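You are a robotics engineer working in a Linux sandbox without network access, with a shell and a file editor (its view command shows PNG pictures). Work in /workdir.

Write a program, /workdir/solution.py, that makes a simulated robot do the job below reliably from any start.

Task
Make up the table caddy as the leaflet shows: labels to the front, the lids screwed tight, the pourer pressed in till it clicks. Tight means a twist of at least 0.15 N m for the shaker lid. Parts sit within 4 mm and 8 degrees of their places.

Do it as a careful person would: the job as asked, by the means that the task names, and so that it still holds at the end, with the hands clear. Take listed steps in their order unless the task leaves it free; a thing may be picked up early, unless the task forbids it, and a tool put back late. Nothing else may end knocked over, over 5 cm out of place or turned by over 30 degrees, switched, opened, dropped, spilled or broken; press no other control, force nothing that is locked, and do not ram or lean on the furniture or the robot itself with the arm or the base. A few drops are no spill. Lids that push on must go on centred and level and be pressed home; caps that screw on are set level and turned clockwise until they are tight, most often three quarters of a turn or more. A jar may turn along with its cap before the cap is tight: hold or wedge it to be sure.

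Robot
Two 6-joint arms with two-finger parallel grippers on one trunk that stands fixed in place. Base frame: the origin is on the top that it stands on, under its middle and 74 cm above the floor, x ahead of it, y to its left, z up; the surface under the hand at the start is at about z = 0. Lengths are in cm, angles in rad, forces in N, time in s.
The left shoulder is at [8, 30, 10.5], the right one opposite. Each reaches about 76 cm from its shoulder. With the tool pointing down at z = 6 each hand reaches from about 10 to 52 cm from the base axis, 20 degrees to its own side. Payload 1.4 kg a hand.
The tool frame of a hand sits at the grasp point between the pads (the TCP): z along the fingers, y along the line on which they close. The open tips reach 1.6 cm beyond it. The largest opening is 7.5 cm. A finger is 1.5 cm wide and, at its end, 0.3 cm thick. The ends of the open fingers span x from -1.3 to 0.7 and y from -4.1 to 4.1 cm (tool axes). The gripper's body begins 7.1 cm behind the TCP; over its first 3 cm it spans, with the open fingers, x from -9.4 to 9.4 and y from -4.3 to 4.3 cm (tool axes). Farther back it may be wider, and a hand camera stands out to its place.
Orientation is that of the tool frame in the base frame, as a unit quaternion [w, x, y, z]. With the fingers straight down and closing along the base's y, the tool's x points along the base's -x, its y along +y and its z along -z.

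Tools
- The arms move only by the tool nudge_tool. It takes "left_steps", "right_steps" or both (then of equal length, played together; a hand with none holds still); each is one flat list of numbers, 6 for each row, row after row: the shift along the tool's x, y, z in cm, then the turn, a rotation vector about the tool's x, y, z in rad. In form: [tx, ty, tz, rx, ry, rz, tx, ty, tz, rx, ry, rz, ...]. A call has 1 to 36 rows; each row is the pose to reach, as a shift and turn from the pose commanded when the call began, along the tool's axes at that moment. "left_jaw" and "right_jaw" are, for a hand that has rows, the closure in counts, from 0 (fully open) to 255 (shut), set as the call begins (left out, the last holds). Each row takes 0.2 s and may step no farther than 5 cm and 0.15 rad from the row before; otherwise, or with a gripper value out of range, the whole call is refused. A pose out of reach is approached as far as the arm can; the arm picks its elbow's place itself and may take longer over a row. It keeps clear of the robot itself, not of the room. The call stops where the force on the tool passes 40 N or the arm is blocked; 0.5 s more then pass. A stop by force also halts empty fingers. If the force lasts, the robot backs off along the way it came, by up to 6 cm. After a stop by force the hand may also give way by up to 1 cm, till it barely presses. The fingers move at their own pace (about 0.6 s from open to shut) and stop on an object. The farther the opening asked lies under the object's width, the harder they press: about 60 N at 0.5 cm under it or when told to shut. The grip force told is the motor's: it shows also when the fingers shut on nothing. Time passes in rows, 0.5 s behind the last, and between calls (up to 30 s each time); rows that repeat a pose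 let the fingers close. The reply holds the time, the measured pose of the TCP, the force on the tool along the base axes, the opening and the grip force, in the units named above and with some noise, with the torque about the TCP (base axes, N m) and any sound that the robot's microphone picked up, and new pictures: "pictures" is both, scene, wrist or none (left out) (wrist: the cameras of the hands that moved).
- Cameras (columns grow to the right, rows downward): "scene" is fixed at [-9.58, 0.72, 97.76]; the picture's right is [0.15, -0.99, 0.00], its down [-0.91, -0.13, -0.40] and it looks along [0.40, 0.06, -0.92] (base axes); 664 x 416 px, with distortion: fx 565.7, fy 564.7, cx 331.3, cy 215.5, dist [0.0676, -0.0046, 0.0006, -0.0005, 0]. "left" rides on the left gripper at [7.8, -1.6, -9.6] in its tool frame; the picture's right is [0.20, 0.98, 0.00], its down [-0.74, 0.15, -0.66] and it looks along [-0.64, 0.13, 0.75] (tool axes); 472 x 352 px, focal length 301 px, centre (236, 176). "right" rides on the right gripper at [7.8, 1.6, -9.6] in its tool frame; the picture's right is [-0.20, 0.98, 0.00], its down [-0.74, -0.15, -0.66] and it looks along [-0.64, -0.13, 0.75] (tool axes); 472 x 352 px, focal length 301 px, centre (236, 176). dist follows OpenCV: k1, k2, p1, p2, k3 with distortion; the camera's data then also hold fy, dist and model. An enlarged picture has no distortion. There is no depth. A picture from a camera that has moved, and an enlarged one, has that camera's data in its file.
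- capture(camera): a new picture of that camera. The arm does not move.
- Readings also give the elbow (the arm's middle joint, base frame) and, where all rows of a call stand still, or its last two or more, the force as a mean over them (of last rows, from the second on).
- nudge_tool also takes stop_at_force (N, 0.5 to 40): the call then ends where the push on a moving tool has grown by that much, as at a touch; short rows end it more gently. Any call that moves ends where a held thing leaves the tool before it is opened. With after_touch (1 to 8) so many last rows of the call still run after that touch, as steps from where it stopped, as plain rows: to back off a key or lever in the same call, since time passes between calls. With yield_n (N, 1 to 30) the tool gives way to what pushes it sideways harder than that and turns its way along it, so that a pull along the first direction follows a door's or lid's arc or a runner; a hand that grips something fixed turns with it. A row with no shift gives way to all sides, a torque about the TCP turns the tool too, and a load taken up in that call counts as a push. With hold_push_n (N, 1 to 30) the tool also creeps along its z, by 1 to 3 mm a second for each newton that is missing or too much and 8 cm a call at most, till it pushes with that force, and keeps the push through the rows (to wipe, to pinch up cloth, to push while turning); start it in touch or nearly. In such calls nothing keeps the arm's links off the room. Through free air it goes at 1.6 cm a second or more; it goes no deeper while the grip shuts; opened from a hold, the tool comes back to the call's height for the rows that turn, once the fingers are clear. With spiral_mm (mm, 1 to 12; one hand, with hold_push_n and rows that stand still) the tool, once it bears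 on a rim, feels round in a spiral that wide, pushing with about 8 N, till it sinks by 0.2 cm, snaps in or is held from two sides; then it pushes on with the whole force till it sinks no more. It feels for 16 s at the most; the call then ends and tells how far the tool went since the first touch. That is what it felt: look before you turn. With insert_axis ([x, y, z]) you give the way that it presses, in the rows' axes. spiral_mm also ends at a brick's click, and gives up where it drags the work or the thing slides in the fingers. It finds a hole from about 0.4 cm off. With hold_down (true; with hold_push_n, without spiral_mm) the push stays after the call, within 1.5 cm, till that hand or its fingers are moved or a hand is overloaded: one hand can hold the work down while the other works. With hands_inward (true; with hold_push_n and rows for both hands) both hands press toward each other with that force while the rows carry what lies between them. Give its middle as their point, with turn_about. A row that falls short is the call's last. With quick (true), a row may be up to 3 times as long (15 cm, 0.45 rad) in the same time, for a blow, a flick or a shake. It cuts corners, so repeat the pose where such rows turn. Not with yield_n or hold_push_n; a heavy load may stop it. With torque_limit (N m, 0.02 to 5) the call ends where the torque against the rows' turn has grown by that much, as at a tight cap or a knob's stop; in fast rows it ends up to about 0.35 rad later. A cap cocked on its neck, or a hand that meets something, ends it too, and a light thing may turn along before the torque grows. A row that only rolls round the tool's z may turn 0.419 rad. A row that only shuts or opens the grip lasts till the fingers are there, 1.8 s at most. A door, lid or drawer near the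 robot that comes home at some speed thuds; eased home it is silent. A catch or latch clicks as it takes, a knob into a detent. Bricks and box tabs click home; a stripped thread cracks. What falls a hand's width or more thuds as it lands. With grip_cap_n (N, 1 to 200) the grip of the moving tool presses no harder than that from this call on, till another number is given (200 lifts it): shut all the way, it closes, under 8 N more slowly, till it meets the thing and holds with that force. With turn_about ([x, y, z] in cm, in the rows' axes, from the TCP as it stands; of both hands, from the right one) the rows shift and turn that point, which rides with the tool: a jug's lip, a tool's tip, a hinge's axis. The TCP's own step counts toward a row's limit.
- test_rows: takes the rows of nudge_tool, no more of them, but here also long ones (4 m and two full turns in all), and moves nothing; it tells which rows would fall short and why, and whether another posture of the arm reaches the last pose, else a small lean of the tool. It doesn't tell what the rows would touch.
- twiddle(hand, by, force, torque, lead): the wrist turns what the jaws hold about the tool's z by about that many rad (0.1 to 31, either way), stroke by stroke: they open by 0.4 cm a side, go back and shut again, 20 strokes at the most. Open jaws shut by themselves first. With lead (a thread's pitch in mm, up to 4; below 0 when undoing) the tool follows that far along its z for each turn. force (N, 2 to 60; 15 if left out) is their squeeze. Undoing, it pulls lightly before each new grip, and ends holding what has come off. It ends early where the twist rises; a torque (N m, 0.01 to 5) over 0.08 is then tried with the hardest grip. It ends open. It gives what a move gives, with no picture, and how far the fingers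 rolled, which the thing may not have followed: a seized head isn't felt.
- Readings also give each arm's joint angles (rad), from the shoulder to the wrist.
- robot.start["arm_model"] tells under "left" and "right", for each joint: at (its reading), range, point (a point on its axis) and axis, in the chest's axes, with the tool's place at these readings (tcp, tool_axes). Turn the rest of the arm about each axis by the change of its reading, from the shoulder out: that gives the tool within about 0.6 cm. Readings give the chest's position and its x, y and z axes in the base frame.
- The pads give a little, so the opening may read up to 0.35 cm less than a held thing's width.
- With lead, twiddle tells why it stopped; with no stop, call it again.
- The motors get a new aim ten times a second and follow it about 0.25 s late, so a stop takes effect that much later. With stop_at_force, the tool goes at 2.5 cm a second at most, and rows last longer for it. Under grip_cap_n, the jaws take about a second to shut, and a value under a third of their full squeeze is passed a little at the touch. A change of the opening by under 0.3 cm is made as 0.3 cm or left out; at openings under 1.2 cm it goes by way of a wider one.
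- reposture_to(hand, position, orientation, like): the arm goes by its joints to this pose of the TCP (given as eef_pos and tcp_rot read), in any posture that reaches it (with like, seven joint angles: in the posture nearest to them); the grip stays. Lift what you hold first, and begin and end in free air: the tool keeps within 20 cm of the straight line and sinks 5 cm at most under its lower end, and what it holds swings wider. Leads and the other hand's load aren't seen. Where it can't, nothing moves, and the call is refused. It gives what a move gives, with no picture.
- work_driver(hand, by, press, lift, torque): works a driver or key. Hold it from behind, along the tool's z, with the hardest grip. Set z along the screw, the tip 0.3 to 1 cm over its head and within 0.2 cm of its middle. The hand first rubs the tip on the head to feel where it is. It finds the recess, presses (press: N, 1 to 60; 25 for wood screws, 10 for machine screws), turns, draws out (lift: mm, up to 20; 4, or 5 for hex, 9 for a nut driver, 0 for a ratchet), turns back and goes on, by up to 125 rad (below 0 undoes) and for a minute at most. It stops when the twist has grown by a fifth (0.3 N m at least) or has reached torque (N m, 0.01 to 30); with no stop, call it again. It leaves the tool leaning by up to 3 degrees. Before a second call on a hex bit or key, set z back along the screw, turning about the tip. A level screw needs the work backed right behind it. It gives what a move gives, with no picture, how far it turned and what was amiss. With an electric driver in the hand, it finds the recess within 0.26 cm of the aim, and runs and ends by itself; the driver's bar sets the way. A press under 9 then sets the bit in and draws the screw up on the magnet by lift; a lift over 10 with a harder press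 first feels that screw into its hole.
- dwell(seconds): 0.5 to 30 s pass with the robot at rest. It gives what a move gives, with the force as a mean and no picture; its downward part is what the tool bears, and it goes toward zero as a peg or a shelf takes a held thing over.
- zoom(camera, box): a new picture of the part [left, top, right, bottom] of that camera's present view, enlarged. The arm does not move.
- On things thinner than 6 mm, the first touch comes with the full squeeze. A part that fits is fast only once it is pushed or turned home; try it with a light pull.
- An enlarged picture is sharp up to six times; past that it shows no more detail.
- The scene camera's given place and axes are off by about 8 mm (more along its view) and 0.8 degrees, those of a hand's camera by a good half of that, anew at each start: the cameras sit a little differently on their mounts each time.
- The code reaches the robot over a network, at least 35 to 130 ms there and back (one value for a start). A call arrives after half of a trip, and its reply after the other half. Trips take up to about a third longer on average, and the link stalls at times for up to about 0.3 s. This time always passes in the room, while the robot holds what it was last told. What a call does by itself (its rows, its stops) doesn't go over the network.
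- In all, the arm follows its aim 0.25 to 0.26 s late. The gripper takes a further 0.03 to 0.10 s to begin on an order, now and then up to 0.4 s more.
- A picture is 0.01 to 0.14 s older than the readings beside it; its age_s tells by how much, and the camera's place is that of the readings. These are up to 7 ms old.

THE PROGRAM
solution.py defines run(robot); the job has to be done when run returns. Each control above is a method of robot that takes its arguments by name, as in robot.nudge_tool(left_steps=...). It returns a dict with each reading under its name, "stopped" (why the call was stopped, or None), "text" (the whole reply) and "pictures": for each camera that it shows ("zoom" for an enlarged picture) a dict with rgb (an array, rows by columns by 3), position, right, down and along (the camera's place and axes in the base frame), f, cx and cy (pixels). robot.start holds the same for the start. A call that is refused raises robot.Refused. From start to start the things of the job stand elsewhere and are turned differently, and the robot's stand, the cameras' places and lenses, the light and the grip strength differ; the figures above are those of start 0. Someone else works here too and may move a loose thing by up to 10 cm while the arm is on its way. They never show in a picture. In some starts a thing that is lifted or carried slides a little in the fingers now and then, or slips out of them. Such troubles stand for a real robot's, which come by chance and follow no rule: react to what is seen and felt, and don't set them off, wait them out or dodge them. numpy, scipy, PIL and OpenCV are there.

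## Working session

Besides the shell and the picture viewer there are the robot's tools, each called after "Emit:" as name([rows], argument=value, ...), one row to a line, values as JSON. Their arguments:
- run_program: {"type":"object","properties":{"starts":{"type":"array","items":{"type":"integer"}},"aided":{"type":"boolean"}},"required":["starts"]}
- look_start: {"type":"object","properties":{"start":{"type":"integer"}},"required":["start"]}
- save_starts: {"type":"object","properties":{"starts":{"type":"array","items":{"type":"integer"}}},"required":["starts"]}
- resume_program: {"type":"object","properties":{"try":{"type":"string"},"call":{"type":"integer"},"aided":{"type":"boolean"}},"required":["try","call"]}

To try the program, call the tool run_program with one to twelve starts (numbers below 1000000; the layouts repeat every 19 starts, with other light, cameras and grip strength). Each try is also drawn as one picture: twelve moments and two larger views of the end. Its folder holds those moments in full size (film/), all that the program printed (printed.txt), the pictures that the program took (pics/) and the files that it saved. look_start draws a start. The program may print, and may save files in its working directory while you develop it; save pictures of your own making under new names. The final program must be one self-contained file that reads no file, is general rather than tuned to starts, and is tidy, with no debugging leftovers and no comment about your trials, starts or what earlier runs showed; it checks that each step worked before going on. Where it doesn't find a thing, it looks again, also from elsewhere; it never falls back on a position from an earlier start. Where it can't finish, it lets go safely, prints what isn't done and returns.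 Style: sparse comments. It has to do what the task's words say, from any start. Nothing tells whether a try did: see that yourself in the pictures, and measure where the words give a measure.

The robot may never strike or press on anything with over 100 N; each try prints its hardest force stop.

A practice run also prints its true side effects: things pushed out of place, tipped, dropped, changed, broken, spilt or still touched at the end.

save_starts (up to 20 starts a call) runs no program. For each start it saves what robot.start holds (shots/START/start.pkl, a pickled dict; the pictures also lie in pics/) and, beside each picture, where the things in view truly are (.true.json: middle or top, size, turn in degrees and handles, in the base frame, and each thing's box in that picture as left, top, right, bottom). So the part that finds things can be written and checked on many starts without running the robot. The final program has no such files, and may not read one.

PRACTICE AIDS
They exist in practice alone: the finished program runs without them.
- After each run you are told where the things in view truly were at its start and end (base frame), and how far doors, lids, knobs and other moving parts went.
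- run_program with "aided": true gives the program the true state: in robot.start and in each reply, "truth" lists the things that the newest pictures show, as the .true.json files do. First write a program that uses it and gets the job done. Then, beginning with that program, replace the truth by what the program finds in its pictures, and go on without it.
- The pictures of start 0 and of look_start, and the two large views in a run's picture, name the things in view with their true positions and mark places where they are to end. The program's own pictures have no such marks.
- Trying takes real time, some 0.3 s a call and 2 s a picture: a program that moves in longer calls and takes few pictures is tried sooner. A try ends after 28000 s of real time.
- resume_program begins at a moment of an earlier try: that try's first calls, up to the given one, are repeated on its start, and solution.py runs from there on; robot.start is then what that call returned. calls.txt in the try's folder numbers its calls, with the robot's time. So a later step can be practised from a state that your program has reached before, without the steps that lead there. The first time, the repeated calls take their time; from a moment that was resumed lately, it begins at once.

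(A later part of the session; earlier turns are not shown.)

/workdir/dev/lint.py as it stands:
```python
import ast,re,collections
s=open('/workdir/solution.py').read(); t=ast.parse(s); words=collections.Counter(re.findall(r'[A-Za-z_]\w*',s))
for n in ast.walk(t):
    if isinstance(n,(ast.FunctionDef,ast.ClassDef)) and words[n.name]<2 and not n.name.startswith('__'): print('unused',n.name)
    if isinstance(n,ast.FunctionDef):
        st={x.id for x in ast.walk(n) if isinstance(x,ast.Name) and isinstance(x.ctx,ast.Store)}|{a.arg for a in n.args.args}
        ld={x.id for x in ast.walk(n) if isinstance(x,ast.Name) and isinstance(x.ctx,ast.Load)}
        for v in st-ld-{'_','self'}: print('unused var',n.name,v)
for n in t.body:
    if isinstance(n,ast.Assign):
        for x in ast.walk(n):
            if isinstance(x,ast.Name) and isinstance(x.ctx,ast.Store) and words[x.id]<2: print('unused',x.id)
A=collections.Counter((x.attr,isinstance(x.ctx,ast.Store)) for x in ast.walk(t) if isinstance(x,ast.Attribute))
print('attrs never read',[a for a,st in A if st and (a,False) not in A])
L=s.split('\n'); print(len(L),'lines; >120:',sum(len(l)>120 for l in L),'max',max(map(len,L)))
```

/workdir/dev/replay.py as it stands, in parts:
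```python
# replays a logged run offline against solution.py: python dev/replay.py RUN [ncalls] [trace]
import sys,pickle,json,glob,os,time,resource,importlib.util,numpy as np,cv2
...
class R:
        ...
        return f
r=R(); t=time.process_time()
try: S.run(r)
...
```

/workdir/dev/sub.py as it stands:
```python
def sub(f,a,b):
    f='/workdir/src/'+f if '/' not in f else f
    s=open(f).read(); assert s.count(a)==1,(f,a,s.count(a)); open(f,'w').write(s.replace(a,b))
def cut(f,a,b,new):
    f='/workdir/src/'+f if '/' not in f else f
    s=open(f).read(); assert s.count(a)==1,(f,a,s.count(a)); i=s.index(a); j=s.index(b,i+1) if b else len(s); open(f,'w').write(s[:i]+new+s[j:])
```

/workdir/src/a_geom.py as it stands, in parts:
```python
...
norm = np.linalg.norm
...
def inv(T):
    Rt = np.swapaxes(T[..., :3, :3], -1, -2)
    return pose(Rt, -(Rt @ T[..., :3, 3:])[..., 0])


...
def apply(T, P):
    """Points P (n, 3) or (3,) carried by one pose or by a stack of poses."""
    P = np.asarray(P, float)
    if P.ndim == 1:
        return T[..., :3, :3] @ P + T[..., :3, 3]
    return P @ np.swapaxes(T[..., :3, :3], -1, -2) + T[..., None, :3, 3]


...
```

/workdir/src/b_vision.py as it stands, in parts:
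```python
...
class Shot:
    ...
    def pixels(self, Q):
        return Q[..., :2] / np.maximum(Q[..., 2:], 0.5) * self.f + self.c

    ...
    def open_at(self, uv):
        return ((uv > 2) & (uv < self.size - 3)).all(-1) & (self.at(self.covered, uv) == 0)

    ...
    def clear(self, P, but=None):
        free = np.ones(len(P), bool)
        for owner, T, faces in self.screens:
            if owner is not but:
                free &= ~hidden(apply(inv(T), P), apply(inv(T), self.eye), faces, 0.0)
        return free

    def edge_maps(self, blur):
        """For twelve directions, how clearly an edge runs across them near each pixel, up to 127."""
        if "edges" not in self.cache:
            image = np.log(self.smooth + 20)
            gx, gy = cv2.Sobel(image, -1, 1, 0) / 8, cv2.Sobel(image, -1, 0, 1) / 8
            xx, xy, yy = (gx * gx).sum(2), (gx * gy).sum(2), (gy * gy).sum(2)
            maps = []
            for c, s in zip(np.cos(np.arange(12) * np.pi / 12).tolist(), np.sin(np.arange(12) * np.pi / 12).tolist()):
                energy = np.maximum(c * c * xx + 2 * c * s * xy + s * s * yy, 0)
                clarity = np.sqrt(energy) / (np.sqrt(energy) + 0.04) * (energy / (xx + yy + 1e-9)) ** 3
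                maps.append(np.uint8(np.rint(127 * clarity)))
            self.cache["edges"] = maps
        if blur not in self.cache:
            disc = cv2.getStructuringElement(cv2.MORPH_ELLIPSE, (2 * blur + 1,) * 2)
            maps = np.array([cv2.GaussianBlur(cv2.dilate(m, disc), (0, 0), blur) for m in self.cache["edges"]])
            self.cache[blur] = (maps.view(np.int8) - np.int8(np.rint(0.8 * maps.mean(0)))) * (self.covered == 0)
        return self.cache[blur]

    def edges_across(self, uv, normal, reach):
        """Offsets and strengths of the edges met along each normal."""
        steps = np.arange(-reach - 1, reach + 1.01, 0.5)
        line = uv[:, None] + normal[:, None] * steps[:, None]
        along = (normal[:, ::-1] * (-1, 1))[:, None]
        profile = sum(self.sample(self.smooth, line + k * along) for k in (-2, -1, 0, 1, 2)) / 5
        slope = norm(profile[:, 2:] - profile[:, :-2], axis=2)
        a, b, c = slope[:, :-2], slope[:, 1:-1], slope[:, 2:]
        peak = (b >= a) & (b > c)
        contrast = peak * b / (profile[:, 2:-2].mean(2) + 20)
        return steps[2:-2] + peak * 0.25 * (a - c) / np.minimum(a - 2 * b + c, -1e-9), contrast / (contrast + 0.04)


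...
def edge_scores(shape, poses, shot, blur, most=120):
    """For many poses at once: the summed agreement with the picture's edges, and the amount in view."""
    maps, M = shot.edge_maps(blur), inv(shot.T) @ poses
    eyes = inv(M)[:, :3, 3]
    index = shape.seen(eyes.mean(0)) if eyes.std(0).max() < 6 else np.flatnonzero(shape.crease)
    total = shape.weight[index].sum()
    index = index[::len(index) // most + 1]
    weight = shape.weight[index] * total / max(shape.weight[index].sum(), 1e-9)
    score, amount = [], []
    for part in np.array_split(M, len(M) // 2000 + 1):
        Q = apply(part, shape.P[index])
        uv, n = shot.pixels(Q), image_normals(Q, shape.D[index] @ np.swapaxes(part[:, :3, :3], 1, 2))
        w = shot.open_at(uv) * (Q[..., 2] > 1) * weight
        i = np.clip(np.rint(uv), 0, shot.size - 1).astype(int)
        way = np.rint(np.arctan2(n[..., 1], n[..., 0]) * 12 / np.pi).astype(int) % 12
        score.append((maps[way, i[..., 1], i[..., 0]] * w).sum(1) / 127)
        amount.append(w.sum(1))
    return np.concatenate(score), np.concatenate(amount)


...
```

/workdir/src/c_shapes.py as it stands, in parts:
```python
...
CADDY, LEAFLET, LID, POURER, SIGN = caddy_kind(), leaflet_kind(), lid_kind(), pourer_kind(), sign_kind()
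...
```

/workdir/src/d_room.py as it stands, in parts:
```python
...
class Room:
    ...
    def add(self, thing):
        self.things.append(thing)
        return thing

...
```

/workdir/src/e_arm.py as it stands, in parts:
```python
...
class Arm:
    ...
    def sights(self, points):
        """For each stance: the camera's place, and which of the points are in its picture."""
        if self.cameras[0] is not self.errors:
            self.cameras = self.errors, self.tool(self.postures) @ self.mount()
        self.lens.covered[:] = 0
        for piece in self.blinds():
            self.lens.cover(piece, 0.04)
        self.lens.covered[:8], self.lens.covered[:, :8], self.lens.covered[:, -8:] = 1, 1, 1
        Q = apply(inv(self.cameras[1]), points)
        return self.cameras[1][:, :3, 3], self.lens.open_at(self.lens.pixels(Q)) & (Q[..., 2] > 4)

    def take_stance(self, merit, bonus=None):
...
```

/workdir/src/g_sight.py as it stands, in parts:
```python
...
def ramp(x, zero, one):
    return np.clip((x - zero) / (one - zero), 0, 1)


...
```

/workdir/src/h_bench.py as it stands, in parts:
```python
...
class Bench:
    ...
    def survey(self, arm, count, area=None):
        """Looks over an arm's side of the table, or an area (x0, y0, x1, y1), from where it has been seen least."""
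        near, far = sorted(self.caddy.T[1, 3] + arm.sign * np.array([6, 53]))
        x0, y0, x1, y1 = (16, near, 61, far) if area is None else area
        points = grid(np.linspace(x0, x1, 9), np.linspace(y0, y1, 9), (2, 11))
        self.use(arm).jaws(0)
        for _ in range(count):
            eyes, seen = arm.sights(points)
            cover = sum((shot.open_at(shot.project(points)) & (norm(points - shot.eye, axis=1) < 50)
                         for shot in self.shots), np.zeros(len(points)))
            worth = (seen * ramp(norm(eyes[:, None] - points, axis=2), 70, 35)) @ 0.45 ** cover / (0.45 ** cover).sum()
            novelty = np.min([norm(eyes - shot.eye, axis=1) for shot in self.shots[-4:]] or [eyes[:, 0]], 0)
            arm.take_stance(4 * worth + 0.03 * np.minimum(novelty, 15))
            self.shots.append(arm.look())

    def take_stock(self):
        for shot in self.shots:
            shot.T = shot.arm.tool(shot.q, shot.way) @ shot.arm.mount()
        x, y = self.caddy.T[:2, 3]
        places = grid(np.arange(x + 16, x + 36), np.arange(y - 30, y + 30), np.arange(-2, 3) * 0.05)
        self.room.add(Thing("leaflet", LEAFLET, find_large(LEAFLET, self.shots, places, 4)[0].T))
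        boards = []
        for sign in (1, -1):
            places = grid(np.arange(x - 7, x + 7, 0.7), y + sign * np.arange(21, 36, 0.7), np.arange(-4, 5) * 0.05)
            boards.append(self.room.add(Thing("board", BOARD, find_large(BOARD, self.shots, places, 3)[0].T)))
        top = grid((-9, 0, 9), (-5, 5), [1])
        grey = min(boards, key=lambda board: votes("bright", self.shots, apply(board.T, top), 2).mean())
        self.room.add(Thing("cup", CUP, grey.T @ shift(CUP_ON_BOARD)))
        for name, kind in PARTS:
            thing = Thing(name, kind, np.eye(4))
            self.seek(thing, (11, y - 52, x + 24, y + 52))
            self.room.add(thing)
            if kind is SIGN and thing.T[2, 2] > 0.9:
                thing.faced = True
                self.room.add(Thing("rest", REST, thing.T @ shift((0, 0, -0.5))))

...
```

```bash
cd /workdir && python - <<'E'
s=open('dev/replay.py').read()
s=s.replace("r=R(); t=","""STACK=[[0,0]]; BEST={}
def watch(owner,name,fn):
    def g(*a,**k):
        c,p=tracemalloc.get_traced_memory(); STACK[-1][1]=max(STACK[-1][1],p); tracemalloc.reset_peak(); STACK.append([c,c])
        try: return fn(*a,**k)
        finally:
            e,p=tracemalloc.get_traced_memory(); c,q=STACK.pop(); p=max(p,q); STACK[-1][1]=max(STACK[-1][1],p); tracemalloc.reset_peak()
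            if p-c>BEST.get(name,(0,))[0]: BEST[name]=(p-c,c,e,sys._getframe(1).f_code.co_name)
    setattr(owner,name,g)
if 'deep' in sys.argv:
    import tracemalloc,types; tracemalloc.start()
    for n,o in list(vars(S).items()):
        if isinstance(o,types.FunctionType) and o.__module__=='solution' and n not in('unit','inv','pose','ramp','rot','spin','shift'): watch(S,n,o)
        elif isinstance(o,type) and o.__module__=='solution':
            for m,f in list(vars(o).items()):
                if isinstance(f,types.FunctionType) and m not in('__eq__','__hash__','__repr__'): watch(o,m,f)
r=R(); t=""")
s+='''for n,(p,c,e,by) in sorted(BEST.items(),key=lambda x:-x[1][0]):
    if p>12e6: print('%s +%.0f (%.0f->%.0f) by %s'%(n,p/1e6,c/1e6,e/1e6,by),end='; ')
'''
open('dev/replay.py','w').write(s)
E
export OMP_NUM_THREADS=1; time python dev/replay.py 044_start73 200 deep 2>&1 | cut -c1-3000 | tail -2; sed -n 1,125p src/d_room.py
```

```text
calls 200 of 657 worst diff 0.0000 cpu 188 max MB 518
run +388 (0->10) by <module>; make_up +383 (6->10) by run; persist +383 (6->12) by make_up; wake +383 (6->12) by persist; survey +198 (60->76) by wake; sights +182 (66->68) by survey; take_stock +169 (137->299) by wake; apply +120 (62->122) by sights; find_large +96 (137->207) by take_stock; open_at +82 (160->162) by sights; at +80 (162->165) by open_at; pixels +80 (120->160) by sights; search_caddy +66 (6->17) by wake; seek +62 (215->230) by take_stock; find_caddy +61 (11->19) by search_caddy; study_caddy +60 (76->121) by wake; edge_scores +59 (14->18) by <genexpr>; plan +57 (10->10) by fetch; awkwardness +57 (10->11) by plan; pocket +55 (12->10) by persist; fetch +55 (12->10) by pocket; __init__ +54 (0->6) by run; stances +49 (2->3) by __init__; measure +47 (230->230) by seek;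 inspect +43 (12->10) by fetch; solve +35 (33->34) by awkwardness; true_joints +31 (35->37) by solve; gravity_torques +29 (37->38) by true_joints; forward +28 (37->48) by gravity_torques; feed +27 (12->12) by pocket; poise +27 (12->12) by feed; lift +26 (12->12) by fetch; check_hold +26 (12->21) by lift; make_out +26 (242->248) by measure; search +26 (263->274) by seek; set_down +24 (10->10) by fetch; grasp +24 (12->12) by fetch; sight_caddy +23 (97->106) by study_caddy; votes +23 (264->272) by search; track +21 (15->19) by grasp; fuse +21 (255->257) by make_out; backward +21 (37->40) by awkwardness; lock_on_caddy +21 (100->106) by sight_caddy; sweep +21 (100->106) by lock_on_caddy; close_up +19 (12->15) by measure; come_near +19 (239->239) by close_up; examine +18 (276->280) by search; appraise +18 (276->280) by examine; travel +18 (12->12) by poise; route +18 (12->12) by travel; spot_caddy +18 (21->21) by <lambda>; edge_maps +17 (14->18) by edge_scores; tool +17 (6->8) by sights; gaps +17 (32->32) by awkwardness; image_normals +14 (58->63) by edge_scores; colour_scores +14 (278->279) by appraise; cue +14 (266->266) by votes; clearance +13 (35->35) by gaps; usual_tone +13 (60->60) by wake; leeway +13 (32->33) by awkwardness; spheres +12 (13->16) by free; 
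from c_shapes import *  # BUILD


# ---------------------------------------------------------------- the room

@dataclass(eq=False)
class Thing:
    name: str
    kind: Kind
    T: np.ndarray
    faced: bool = False  # whether it is known which side its label is on
    fallen: bool = False

    @property
    def rests(self):
        return self.kind.rests + (self.kind.tumbles if self.fallen else [])

    @property
    def middle(self):
        return apply(self.T, self.kind.middle)

    @property
    def heart(self):
        return apply(self.T, self.kind.heart)

    @property
    def corners(self):
        return apply(self.T, self.kind.corners)

    @property
    def bounds(self):
        return apply(self.T, block(self.kind.corners.min(0) - 0.5, self.kind.corners.max(0) + 0.5))

    def move_to(self, T):
        """Takes on a measured pose, keeping track of its sides as long as it has hardly turned."""
        T = self.alike(T)
        self.T, self.faced = T, self.faced and apart(self.T, T)[1] < 0.5

    def alike(self, T):
        """Of the poses that look like T, the one nearest to its own."""
        poses = T @ self.kind.symmetries
        return poses[apart(self.T, poses)[1].argmin()]

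    def solids(self):
        return [Solid(self.T @ s.T, s.half, s.corner) for s in self.kind.solids]

    def spheres(self):
        """Small spheres over its surface, in its own frame."""
        out = []
        for s in self.kind.solids:
            r = min(0.5, s.half.min())
            P = grid(*(np.linspace(r - h, h - r, int(1.3 * (h - r) + 1.99)) for h in s.half))
            d = s.distance(P)
            P[:, :2] -= unit(P[:, :2]) * np.maximum(d + r, 0)[:, None]
            out.append(np.c_[apply(s.T, P), np.full(len(P), r)][d > -r - 0.1])
        return np.concatenate(out)


class Room:
    """What is known to stand on the table."""

    def __init__(self):
        self.things, self.unknown = [], []
        self.fence(74, 52, -58)

    def fence(self, back, left, right):
        """Sets what the arms keep away from: the robot itself and whatever lies beyond the work area."""
        self.area = (8, right + 3, back - 6, left - 3)
        self.fixtures = [slab((-40, -7, 0), (6, 7, 100)), slab((back, -200, 0), (200, 200, 100)),
                         slab((back - 44, left, 0), (200, 200, 100)), slab((-100, -200, 0), (200, right, 100)),
                         slab((back - 50, -200, 0), (200, right + 17, 4))]
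        self.fixtures += [slab((-4, y - 10, 0), (10, y + 10, 1)) for y in (-30, 30)]
        self.fixtures += [slab((-1, y - 7, 0), (13, y + 7, 17), 7) for y in (-30, 30)]

    def __getitem__(self, name):
        return next((thing for thing in self.things if thing.name == name), None)

    def add(self, thing):
        self.things.append(thing)
        return thing

    def solids(self, skip=()):
        return self.fixtures + self.unknown + [s for thing in self.things if thing not in skip for s in thing.solids()]

    def floors(self, p, reach=2.5):
        """Heights of what a thing near a point may stand on."""
        found, table = set(), True
        for thing in self.things:
            if thing.kind in (BOARD, CADDY):
                outside = (np.abs(apply(inv(thing.T), p)[:2]) - thing.kind.solids[0].half[:2]).max()
                table &= outside > -reach
                if outside < reach / 3:
                    found.add(BOARD_TOP if thing.kind is BOARD else POCKET_FLOOR)
        return sorted(found | {0.0} if table else found)

    def gap(self, points, but=None):
        """Distances from points to the nearest fixture or thing, boards apart."""
        things = [thing for thing in self.things if thing is not but and thing.kind not in (BOARD, CUP)]
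        return distance_to(self.fixtures + [s for thing in things for s in thing.solids()], points)

    def bears(self, thing, T):
        """Whether a thing at T would be borne from all sides of its middle, and not be stuck in another part."""
        spheres = thing.spheres()
        P = apply(T, spheres[:, :3])
        gaps = {other: distance_to(other.solids(), P) - spheres[:, 3] for other in self.things if other is not thing}
        touching = P[np.min([P[:, 2] - spheres[:, 3], *gaps.values()], 0) < 0.5] - apply(T, thing.kind.middle)
        reach = (touching @ rot(2, np.arange(12) * np.pi / 6)[:, 0].T).max(0, initial=-9).min()
        return reach > -0.4 and all(gap.min() > -0.8 for other, gap in gaps.items() if other.name in PRINT)

    def taken(self, thing, T):
        """Whether a thing at T would lie where one of its like is known to be."""
        others = [other for other in self.things if other is not thing and other.kind is thing.kind]
        return any(norm(other.middle - apply(T, thing.kind.middle)) < 1.5 for other in others)


def clearance(P, radii, solids, most=4.0):
    """For each set of spheres P (sets, spheres, 3), the gap to the table and the solids, up to most."""
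    gap = np.minimum((P[..., 2] - radii).min(1), most)
    lo, hi = (P - radii[:, None]).min(1), (P + radii[:, None]).max(1)
    for s in solids:
        span, centre = np.abs(s.T[:3, :3]) @ s.half, s.T[:3, 3]
        near = np.flatnonzero(np.maximum(lo - centre - span, centre - span - hi).max(1) < np.maximum(gap, -0.5))
        if len(near):
            gap[near] = np.minimum(gap[near], (s.distance((P[near] - centre) @ s.T[:3, :3]) - radii).min(1))
    return gap
real	3m12.160s
user	3m8.756s
sys	0m1.998s
```

```bash
cd /workdir && grep -n "cache\|\.rgb\|copy\.copy\|screen_off(" src/*.py | cut -c1-170; grep -n -A12 "def screen_off" src/*.py | cut -c1-170; sed -n 1,16p src/a_geom.py; cat dev/sub.py
```

```text
src/b_vision.py:74:        part, keep = copy.copy(self), self.P[:, 2] > height
src/b_vision.py:96:        self.rgb, self.T = np.asarray(picture["rgb"]), T
src/b_vision.py:98:        self.size = np.array(self.rgb.shape[1::-1])
src/b_vision.py:99:        self.smooth = cv2.GaussianBlur(self.rgb.astype(np.float32), (0, 0), 0.7)
src/b_vision.py:100:        self.covered = np.zeros(self.rgb.shape[:2], np.uint8)
src/b_vision.py:101:        self.screens, self.cache = [], {}
src/b_vision.py:144:        if "edges" not in self.cache:
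src/b_vision.py:153:            self.cache["edges"] = maps
src/b_vision.py:154:        if blur not in self.cache:
src/b_vision.py:156:            maps = np.array([cv2.GaussianBlur(cv2.dilate(m, disc), (0, 0), blur) for m in self.cache["edges"]])
src/b_vision.py:157:            self.cache[blur] = (maps.view(np.int8) - np.int8(np.rint(0.8 * maps.mean(0)))) * (self.covered == 0)
src/b_vision.py:158:        return self.cache[blur]
src/f_calib.py:6:def screen_off(shot, things):
src/g_sight.py:29:    if name not in shot.cache:
src/g_sight.py:58:        shot.cache[name] = like.astype(np.float16)
src/g_sight.py:59:    return shot.cache[name]
src/h_bench.py:64:        shot = screen_off(arm.look(), [thing for thing in self.room.things if thing is not self.caddy])
src/h_bench.py:128:            shots = [screen_off(shot, self.room.things) for shot in self.shots]
src/h_bench.py:151:        others = screen_off(arm.lens, self.room.things)
src/h_bench.py:163:        return screen_off(self.come_near(thing, earlier, unread).look(np.r_[points, more]), self.room.things)
src/h_bench.py:220:            shot = screen_off(arm.look(), [thing for thing in self.room.things if thing is not self.caddy])
src/j_hands.py:10:        return screen_off(arm.look(), self.room.things)
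src/j_hands.py:89:        return screen_off(shot, self.room.things)
src/k_job.py:226:        shot = screen_off(arm.other.look(around), self.room.things)
src/f_calib.py:6:def screen_off(shot, things):
src/f_calib.py-7-    shot.screens = [(thing, thing.T, faces) for thing in things for faces in thing.kind.shape.bodies]
src/f_calib.py-8-    return shot
src/f_calib.py-9-
src/f_calib.py-10-
src/f_calib.py-11-def find_caddy(shot):
src/f_calib.py-12-    places = grid(np.arange(24, 46, 0.6), np.arange(-22, 27, 0.6), (-0.08, 0, 0.08))
src/f_calib.py-13-    poses = pose(rot(2, places[:, 2]), places * (1, 1, 0))
src/f_calib.py-14-    score = sum(edge_scores(CADDY.shape, part, shot, 4, 200)[0] for part in (poses, shift((0, 0, 2)) @ poses))
src/f_calib.py-15-    fits = [lock_on_caddy(shot, poses[i], 0.06) for i in distinct(places, score, 2.5, 5)]
src/f_calib.py-16-    return max(fits, key=lambda fit: fit.score * fit.support)
src/f_calib.py-17-
src/f_calib.py-18-
"""Makes up the table caddy with two arms, guided by their hand cameras. Lengths in cm, angles in rad."""
import contextlib
import copy
import itertools
from dataclasses import dataclass, field
from functools import partial

import cv2
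import numpy as np
from scipy.spatial.transform import Rotation

UP = np.array([0.0, 0.0, 1.0])
norm = np.linalg.norm


class Trouble(Exception):
def sub(f,a,b):
    f='/workdir/src/'+f if '/' not in f else f
    s=open(f).read(); assert s.count(a)==1,(f,a,s.count(a)); open(f,'w').write(s.replace(a,b))
def cut(f,a,b,new):
    f='/workdir/src/'+f if '/' not in f else f
    s=open(f).read(); assert s.count(a)==1,(f,a,s.count(a)); i=s.index(a); j=s.index(b,i+1) if b else len(s); open(f,'w').write(s[:i]+new+s[j:])
```

```bash
cd /workdir && cp -r src dev/src_v1 && python - <<'E'
import sys; sys.path.insert(0,'dev')
from sub import *
sub('a_geom.py','from functools import partial','from functools import lru_cache, partial')
sub('b_vision.py','self.screens, self.cache = [], {}','self.screens, self.cues = [], {}')
cut('b_vision.py','    def edge_maps(self, blur):','    def edges_across(','''    @lru_cache(maxsize=6)
    def sharp_edges(self):
        """For twelve directions, how clearly an edge runs across them at each pixel, up to 127."""
        image, maps = np.log(self.smooth + 20), []
        gx, gy = cv2.Sobel(image, -1, 1, 0) / 8, cv2.Sobel(image, -1, 0, 1) / 8
        xx, xy, yy = (gx * gx).sum(2), (gx * gy).sum(2), (gy * gy).sum(2)
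        for c, s in zip(np.cos(np.arange(12) * np.pi / 12).tolist(), np.sin(np.arange(12) * np.pi / 12).tolist()):
            energy = np.maximum(c * c * xx + 2 * c * s * xy + s * s * yy, 0)
            clarity = np.sqrt(energy) / (np.sqrt(energy) + 0.04) * (energy / (xx + yy + 1e-9)) ** 3
            maps.append(np.uint8(np.rint(127 * clarity)))
        return maps

    @lru_cache(maxsize=12)
    def edge_maps(self, blur):
        """The same for the neighbourhood of each pixel, less what all directions have in common."""
        disc = cv2.getStructuringElement(cv2.MORPH_ELLIPSE, (2 * blur + 1,) * 2)
        maps = np.array([cv2.GaussianBlur(cv2.dilate(m, disc), (0, 0), blur) for m in self.sharp_edges()])
        return (maps.view(np.int8) - np.int8(np.rint(0.8 * maps.mean(0)))) * (self.covered == 0)

''')
sub('b_vision.py','len(M) // 2000 + 1','len(M) // 400 + 1')
s=open('src/g_sight.py').read().replace('shot.cache','shot.cues'); open('src/g_sight.py','w').write(s)
sub('h_bench.py','''            self.room.add(thing)
            if kind is SIGN''','''            self.room.add(thing)
            for shot in self.shots:
                shot.cues.clear()
            if kind is SIGN''')
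sub('e_arm.py','''        Q = apply(inv(self.cameras[1]), points)
        return self.cameras[1][:, :3, 3], self.lens.open_at(self.lens.pixels(Q)) & (Q[..., 2] > 4)
''','''        views = (apply(inv(part), points) for part in np.array_split(self.cameras[1], 30))
        seen = [self.lens.open_at(self.lens.pixels(Q)) & (Q[..., 2] > 4) for Q in views]
        return self.cameras[1][:, :3, 3], np.concatenate(seen)
''')
sub('h_bench.py','ramp(norm(eyes[:, None] - points, axis=2), 70, 35)','ramp(cdist(eyes, points), 70, 35)')
E
grep -n "import" src/*.py | grep -v BUILD; cat dev/build.py; grep -n -A22 "def awkwardness" src/i_plan.py
```

```text
src/a_geom.py:2:import contextlib
src/a_geom.py:3:import copy
src/a_geom.py:4:import itertools
src/a_geom.py:5:from dataclasses import dataclass, field
src/a_geom.py:6:from functools import lru_cache, partial
src/a_geom.py:8:import cv2
src/a_geom.py:9:import numpy as np
src/a_geom.py:10:from scipy.spatial.transform import Rotation
src/b_vision.py:2:from scipy.spatial import ConvexHull
src/e_arm.py:2:from scipy.sparse.csgraph import dijkstra
import sys,glob,re
# build.py [extra files...]: joins src/*.py (and the extras) into solution.py
parts=[open(f).read() for f in sorted(glob.glob('/workdir/src/*.py'))+sys.argv[1:]]
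imports=[]; out=[]
for i,p in enumerate(parts):
    lines=[l for l in p.split('\n') if not l.endswith('# BUILD') and (sys.argv[1:] or not l.endswith('# DEBUG'))]
    if 0<i<len(parts)-len(sys.argv[1:]):
        imports+=[l for l in lines if re.match(r'(from|import) ',l)]; lines=[l for l in lines if not re.match(r'(from|import) ',l)]
    out.append('\n'.join(lines).strip('\n'))
a='from scipy.spatial.transform import Rotation'
out[0]=out[0].replace(a,'\n'.join(sorted(set(imports+[a]))))
open('/workdir/solution.py','w').write('\n\n\n'.join(out)+'\n')
71:def awkwardness(arm, thing, poses, lift, among=True):
72-    """For each pose of a thing and each hold on it, how hard it is for the arm to come and go; inf if it can't."""
73-    holds = HOLDS[thing.kind]
74-    tools = poses[:, None] @ holds.G
75-    cost = np.full(tools.shape[:2], np.inf)
76-    for width in np.unique(holds.width):
77-        opening = min(width + SPARE, FULL_OPENING)
78-        hand = hand_spheres(arm.sign, opening)[::2]
79-        p, g = np.nonzero(among & (holds.width == width) & (tools[..., 2, 2] < 0.2))
80-        above = (tools[p, g, 2, :3] @ hand[:, :3].T - hand[:, 3]).min(1, initial=9) + tools[p, g, 2, 3] > 0
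81-        p, g = p[above], g[above]
82-        T, back = tools[p, g], holds.standoff[g]
83-        stages = np.stack([T, backed(T, back / 2), backed(T, back), raised(T, lift)])
84-        near = (arm.leeway(backward(inv(arm.base(arm.errors)) @ stages) - arm.errors[3:9]) > 0).all(0)
85-        if near.any():
86-            Q, p, g = arm.solve(stages[:, near]), p[near], g[near]
87-            gap = arm.gaps(np.nan_to_num(Q).reshape(-1, 6), opening, (thing,), alone=True).reshape(4, -1).min(0)
88-            failures = sum((far < 7) & (turned < 0.35) for far, turned in (apart(T, tools[p, g]) for T in arm.balked))
89-            cost[p, g] = strain(arm.leeway(Q).min(0), gap) + holds.drawback[g]
90-            cost[p, g] += np.where(failures > 1, np.inf, 3 * failures)
91-    return cost
92-
93-
```

```bash
cd /workdir && sed -i '1a from scipy.spatial.distance import cdist' src/h_bench.py && head -4 src/h_bench.py && python dev/build.py && python dev/lint.py && export OMP_NUM_THREADS=1 && (python dev/replay.py 044_start73 > v/r73.txt 2>&1 & python dev/replay.py 044_start74 130 deep > v/r74.txt 2>&1; wait); tr '\n' ';' < v/r73.txt; echo; tail -2 v/r74.txt | cut -c1-1500
```

```text
from g_sight import *  # BUILD
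from scipy.spatial.distance import cdist


unused var wake _attempt
attrs never read []
2354 lines; >120: 0 max 120
1 nudge_tool rss 114 max 178;18 nudge_tool rss 198 max 198;21 nudge_tool rss 192 max 247;45 nudge_tool rss 229 max 277;100 nudge_tool rss 287 max 290;200 capture rss 287 max 290;300 nudge_tool rss 287 max 290;400 nudge_tool rss 287 max 290;500 nudge_tool rss 287 max 290;600 nudge_tool rss 287 max 290;the caddy is made up;calls 657 of 657 worst diff 0.0000 cpu 208 max MB 290;
calls 130 of 684 worst diff 0.0000 cpu 131 max MB 299
run +169 (0->64) by <module>; make_up +164 (6->64) by run; persist +164 (6->64) by make_up; wake +164 (6->64) by persist; survey +76 (63->79) by wake; __init__ +54 (0->6) by run; study_caddy +53 (27->63) by wake; stances +49 (2->3) by __init__; take_stock +35 (110->110) by wake; search_caddy +29 (6->27) by wake; seek +27 (118->132) by take_stock; search +27 (110->122) by seek; votes +23 (117->125) by search; find_caddy +21 (11->19) by search_caddy; pocket +20 (64->67) by persist; fetch +20 (64->68) by pocket; measure +19 (126->132) by seek; edge_scores +18 (14->18) by <genexpr>; inspect +18 (64->65) by fetch; close_up +18 (64->67) by measure; come_near +18 (64->64) by close_up; examine +17 (119->123) by search; appraise +17 (119->123) by examine; sights +17 (6->8) by search_caddy; tool +17 (6->8) by sights; true_joints +17 (6->7) by tool; sight_caddy +16 (19->28) by search_caddy; find_large +16 (110->110) by take_stock; feed +16 (68->69) by pocket; poise +16 (68->69) by feed; lift +16 (68->68) by fetch; check_hold +16 (68->68) by lift; grasp +16 (65->68) by fetch; gravity_torques +16 (7->7) by true_joints; forward +15 (7->13) by gravity_torques; travel +15 (68->68) by poise; route +15 (68->68) by travel; usual_tone +15 (63->63) by wake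; colour_scores +14 (119->120) by appraise; cue +14 (119->119) by votes; lock_on_caddy +14 (22->28) by sight_caddy; sweep +14 (22->28) by lock_on_caddy; track +13 (71->68) by check_hold; make_out +13 (67->65) by measure; spheres +12 (69->73) by 
```

```bash
cd /workdir; cat dev/mont.py; python - <<'E'
import glob,os
L=[l.split() for l in open('/workdir/runs/046_start1006/calls.txt')]
F=sorted(glob.glob('/workdir/runs/046_start1006/pics/*.png'),key=lambda f:int(os.path.basename(f).split('_')[0]))[3:]
P=[l for l in L if l[3] in('capture','zoom')]
print(len(P),len(F))
print(' '.join('%s:%s:%s'%(l[0],l[1].split('.')[0],os.path.basename(f)[:-4].replace('_','')[:-3]) for l,f in zip(P,F) if 230<int(l[0])<600))
E
```

```text
import sys, cv2, numpy as np
def mont(imgs, cols, scale=1.0):
    h=max(i.shape[0] for i in imgs); w=max(i.shape[1] for i in imgs)
    rows=(len(imgs)+cols-1)//cols
    out=np.zeros((rows*h,cols*w,3),np.uint8)
    for k,i in enumerate(imgs):
        out[k//cols*h:k//cols*h+i.shape[0],k%cols*w:k%cols*w+i.shape[1]]=i
    if scale!=1: out=cv2.resize(out,None,fx=scale,fy=scale,interpolation=cv2.INTER_CUBIC if scale>1 else cv2.INTER_AREA)
    return out
if __name__=='__main__':
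    out,cols,scale=sys.argv[1],int(sys.argv[2]),float(sys.argv[3])
    imgs=[]
    for f in sys.argv[4:]:
        i=cv2.imread(f); cv2.putText(i,f.split('/')[-3][-12:]+' '+f.split('/')[-1][:-4] if f.count('/')>1 else f,(3,12),0,0.4,(0,0,255),1); imgs.append(i)
    cv2.imwrite(out,mont(imgs,cols,scale))
163 163
235:636:276z 238:649:279z 241:663:283z 243:668:285z 246:685:288l 253:696:295l 255:705:298l 308:865:354z 310:871:356z 313:884:360z 315:889:362z 319:910:366l 330:925:378l 332:935:380l 391:1104:442z 393:1110:444z 399:1121:450l 401:1128:452z 404:1143:456z 408:1163:460l 426:1193:478z 428:1198:480z 430:1204:483z 432:1209:485z 435:1219:488l 445:1234:498l 447:1244:500l 504:1410:559z 507:1423:563z 509:1432:565z 511:1436:567z 514:1446:570z 517:1481:573ri 532:1506:589ri 534:1511:591ri 536:1516:593ri 538:1520:595ri 542:1538:599l 545:1548:602z 547:1559:604z 549:1576:607z 552:1612:610ri 563:1629:621ri 566:1654:624ri 571:1661:630ri 581:1688:640z 583:1695:642z 586:1723:645l 595:1737:654l
```

```bash
cd /workdir && p=runs/046_start1006/pics; python dev/mont.py v/a.png 4 0.7 $(for n in 378 380 442 444 450 452 456 460 478 480 559 563; do ls $p/${n}_*.png; done); sed -n '333,430p' runs/046_start1006/calls.txt | awk '{printf "%s:%s%s ", $1,$2,substr($4,1,1)}'
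```

```text
333:938.8n 334:940.1n 335:941.4n 336:942.7n 337:943.9n 338:945.2n 339:946.5n 340:947.8n 341:949.1n 342:950.3n 343:951.6n 344:952.9n 345:954.2n 346:962.4n 347:970.4n 348:975.9n 349:977.3n 350:979.1n 351:986.6n 352:987.8n 353:989.1n 354:990.4n 355:992.3n 356:1001.5n 357:1009.5n 358:1015.5n 359:1016.8n 360:1018.6n 361:1026.1n 362:1027.3n 363:1028.6n 364:1029.8n 365:1031.7n 366:1040.1n 367:1048.4n 368:1054.5n 369:1055.7n 370:1057.5n 371:1065.1n 372:1066.4n 373:1067.7n 374:1069.0n 375:1070.8n 376:1077.9n 377:1079.3n 378:1080.7n 379:1082.2n 380:1083.7n 381:1085.2n 382:1086.6n 383:1088.0n 384:1089.5n 385:1091.2n 386:1093.1n 387:1094.3n 388:1096.0n 389:1098.1n 390:1104.3n 391:1104.7z 392:1110.0n 393:1110.5z 394:1113.2n 395:1115.5n 396:1116.8n 397:1118.9n 398:1121.4n 399:1121.7c 400:1128.3n 401:1128.7z 402:1135.5n 403:1142.8n 404:1143.2z 405:1156.7n 406:1158.7n 407:1163.0n 408:1163.4c 409:1164.9n 410:1166.9n 411:1168.2n 412:1170.1n 413:1172.1n 414:1173.6n 415:1175.8n 416:1177.3n 417:1178.8n 418:1180.3n 419:1181.8n 420:1183.3n 421:1185.1n 422:1186.4n 423:1188.3n 424:1190.4n 425:1193.4n 426:1193.8z 427:1198.2n 428:1198.5z 429:1204.2n 430:1204.6z 
```

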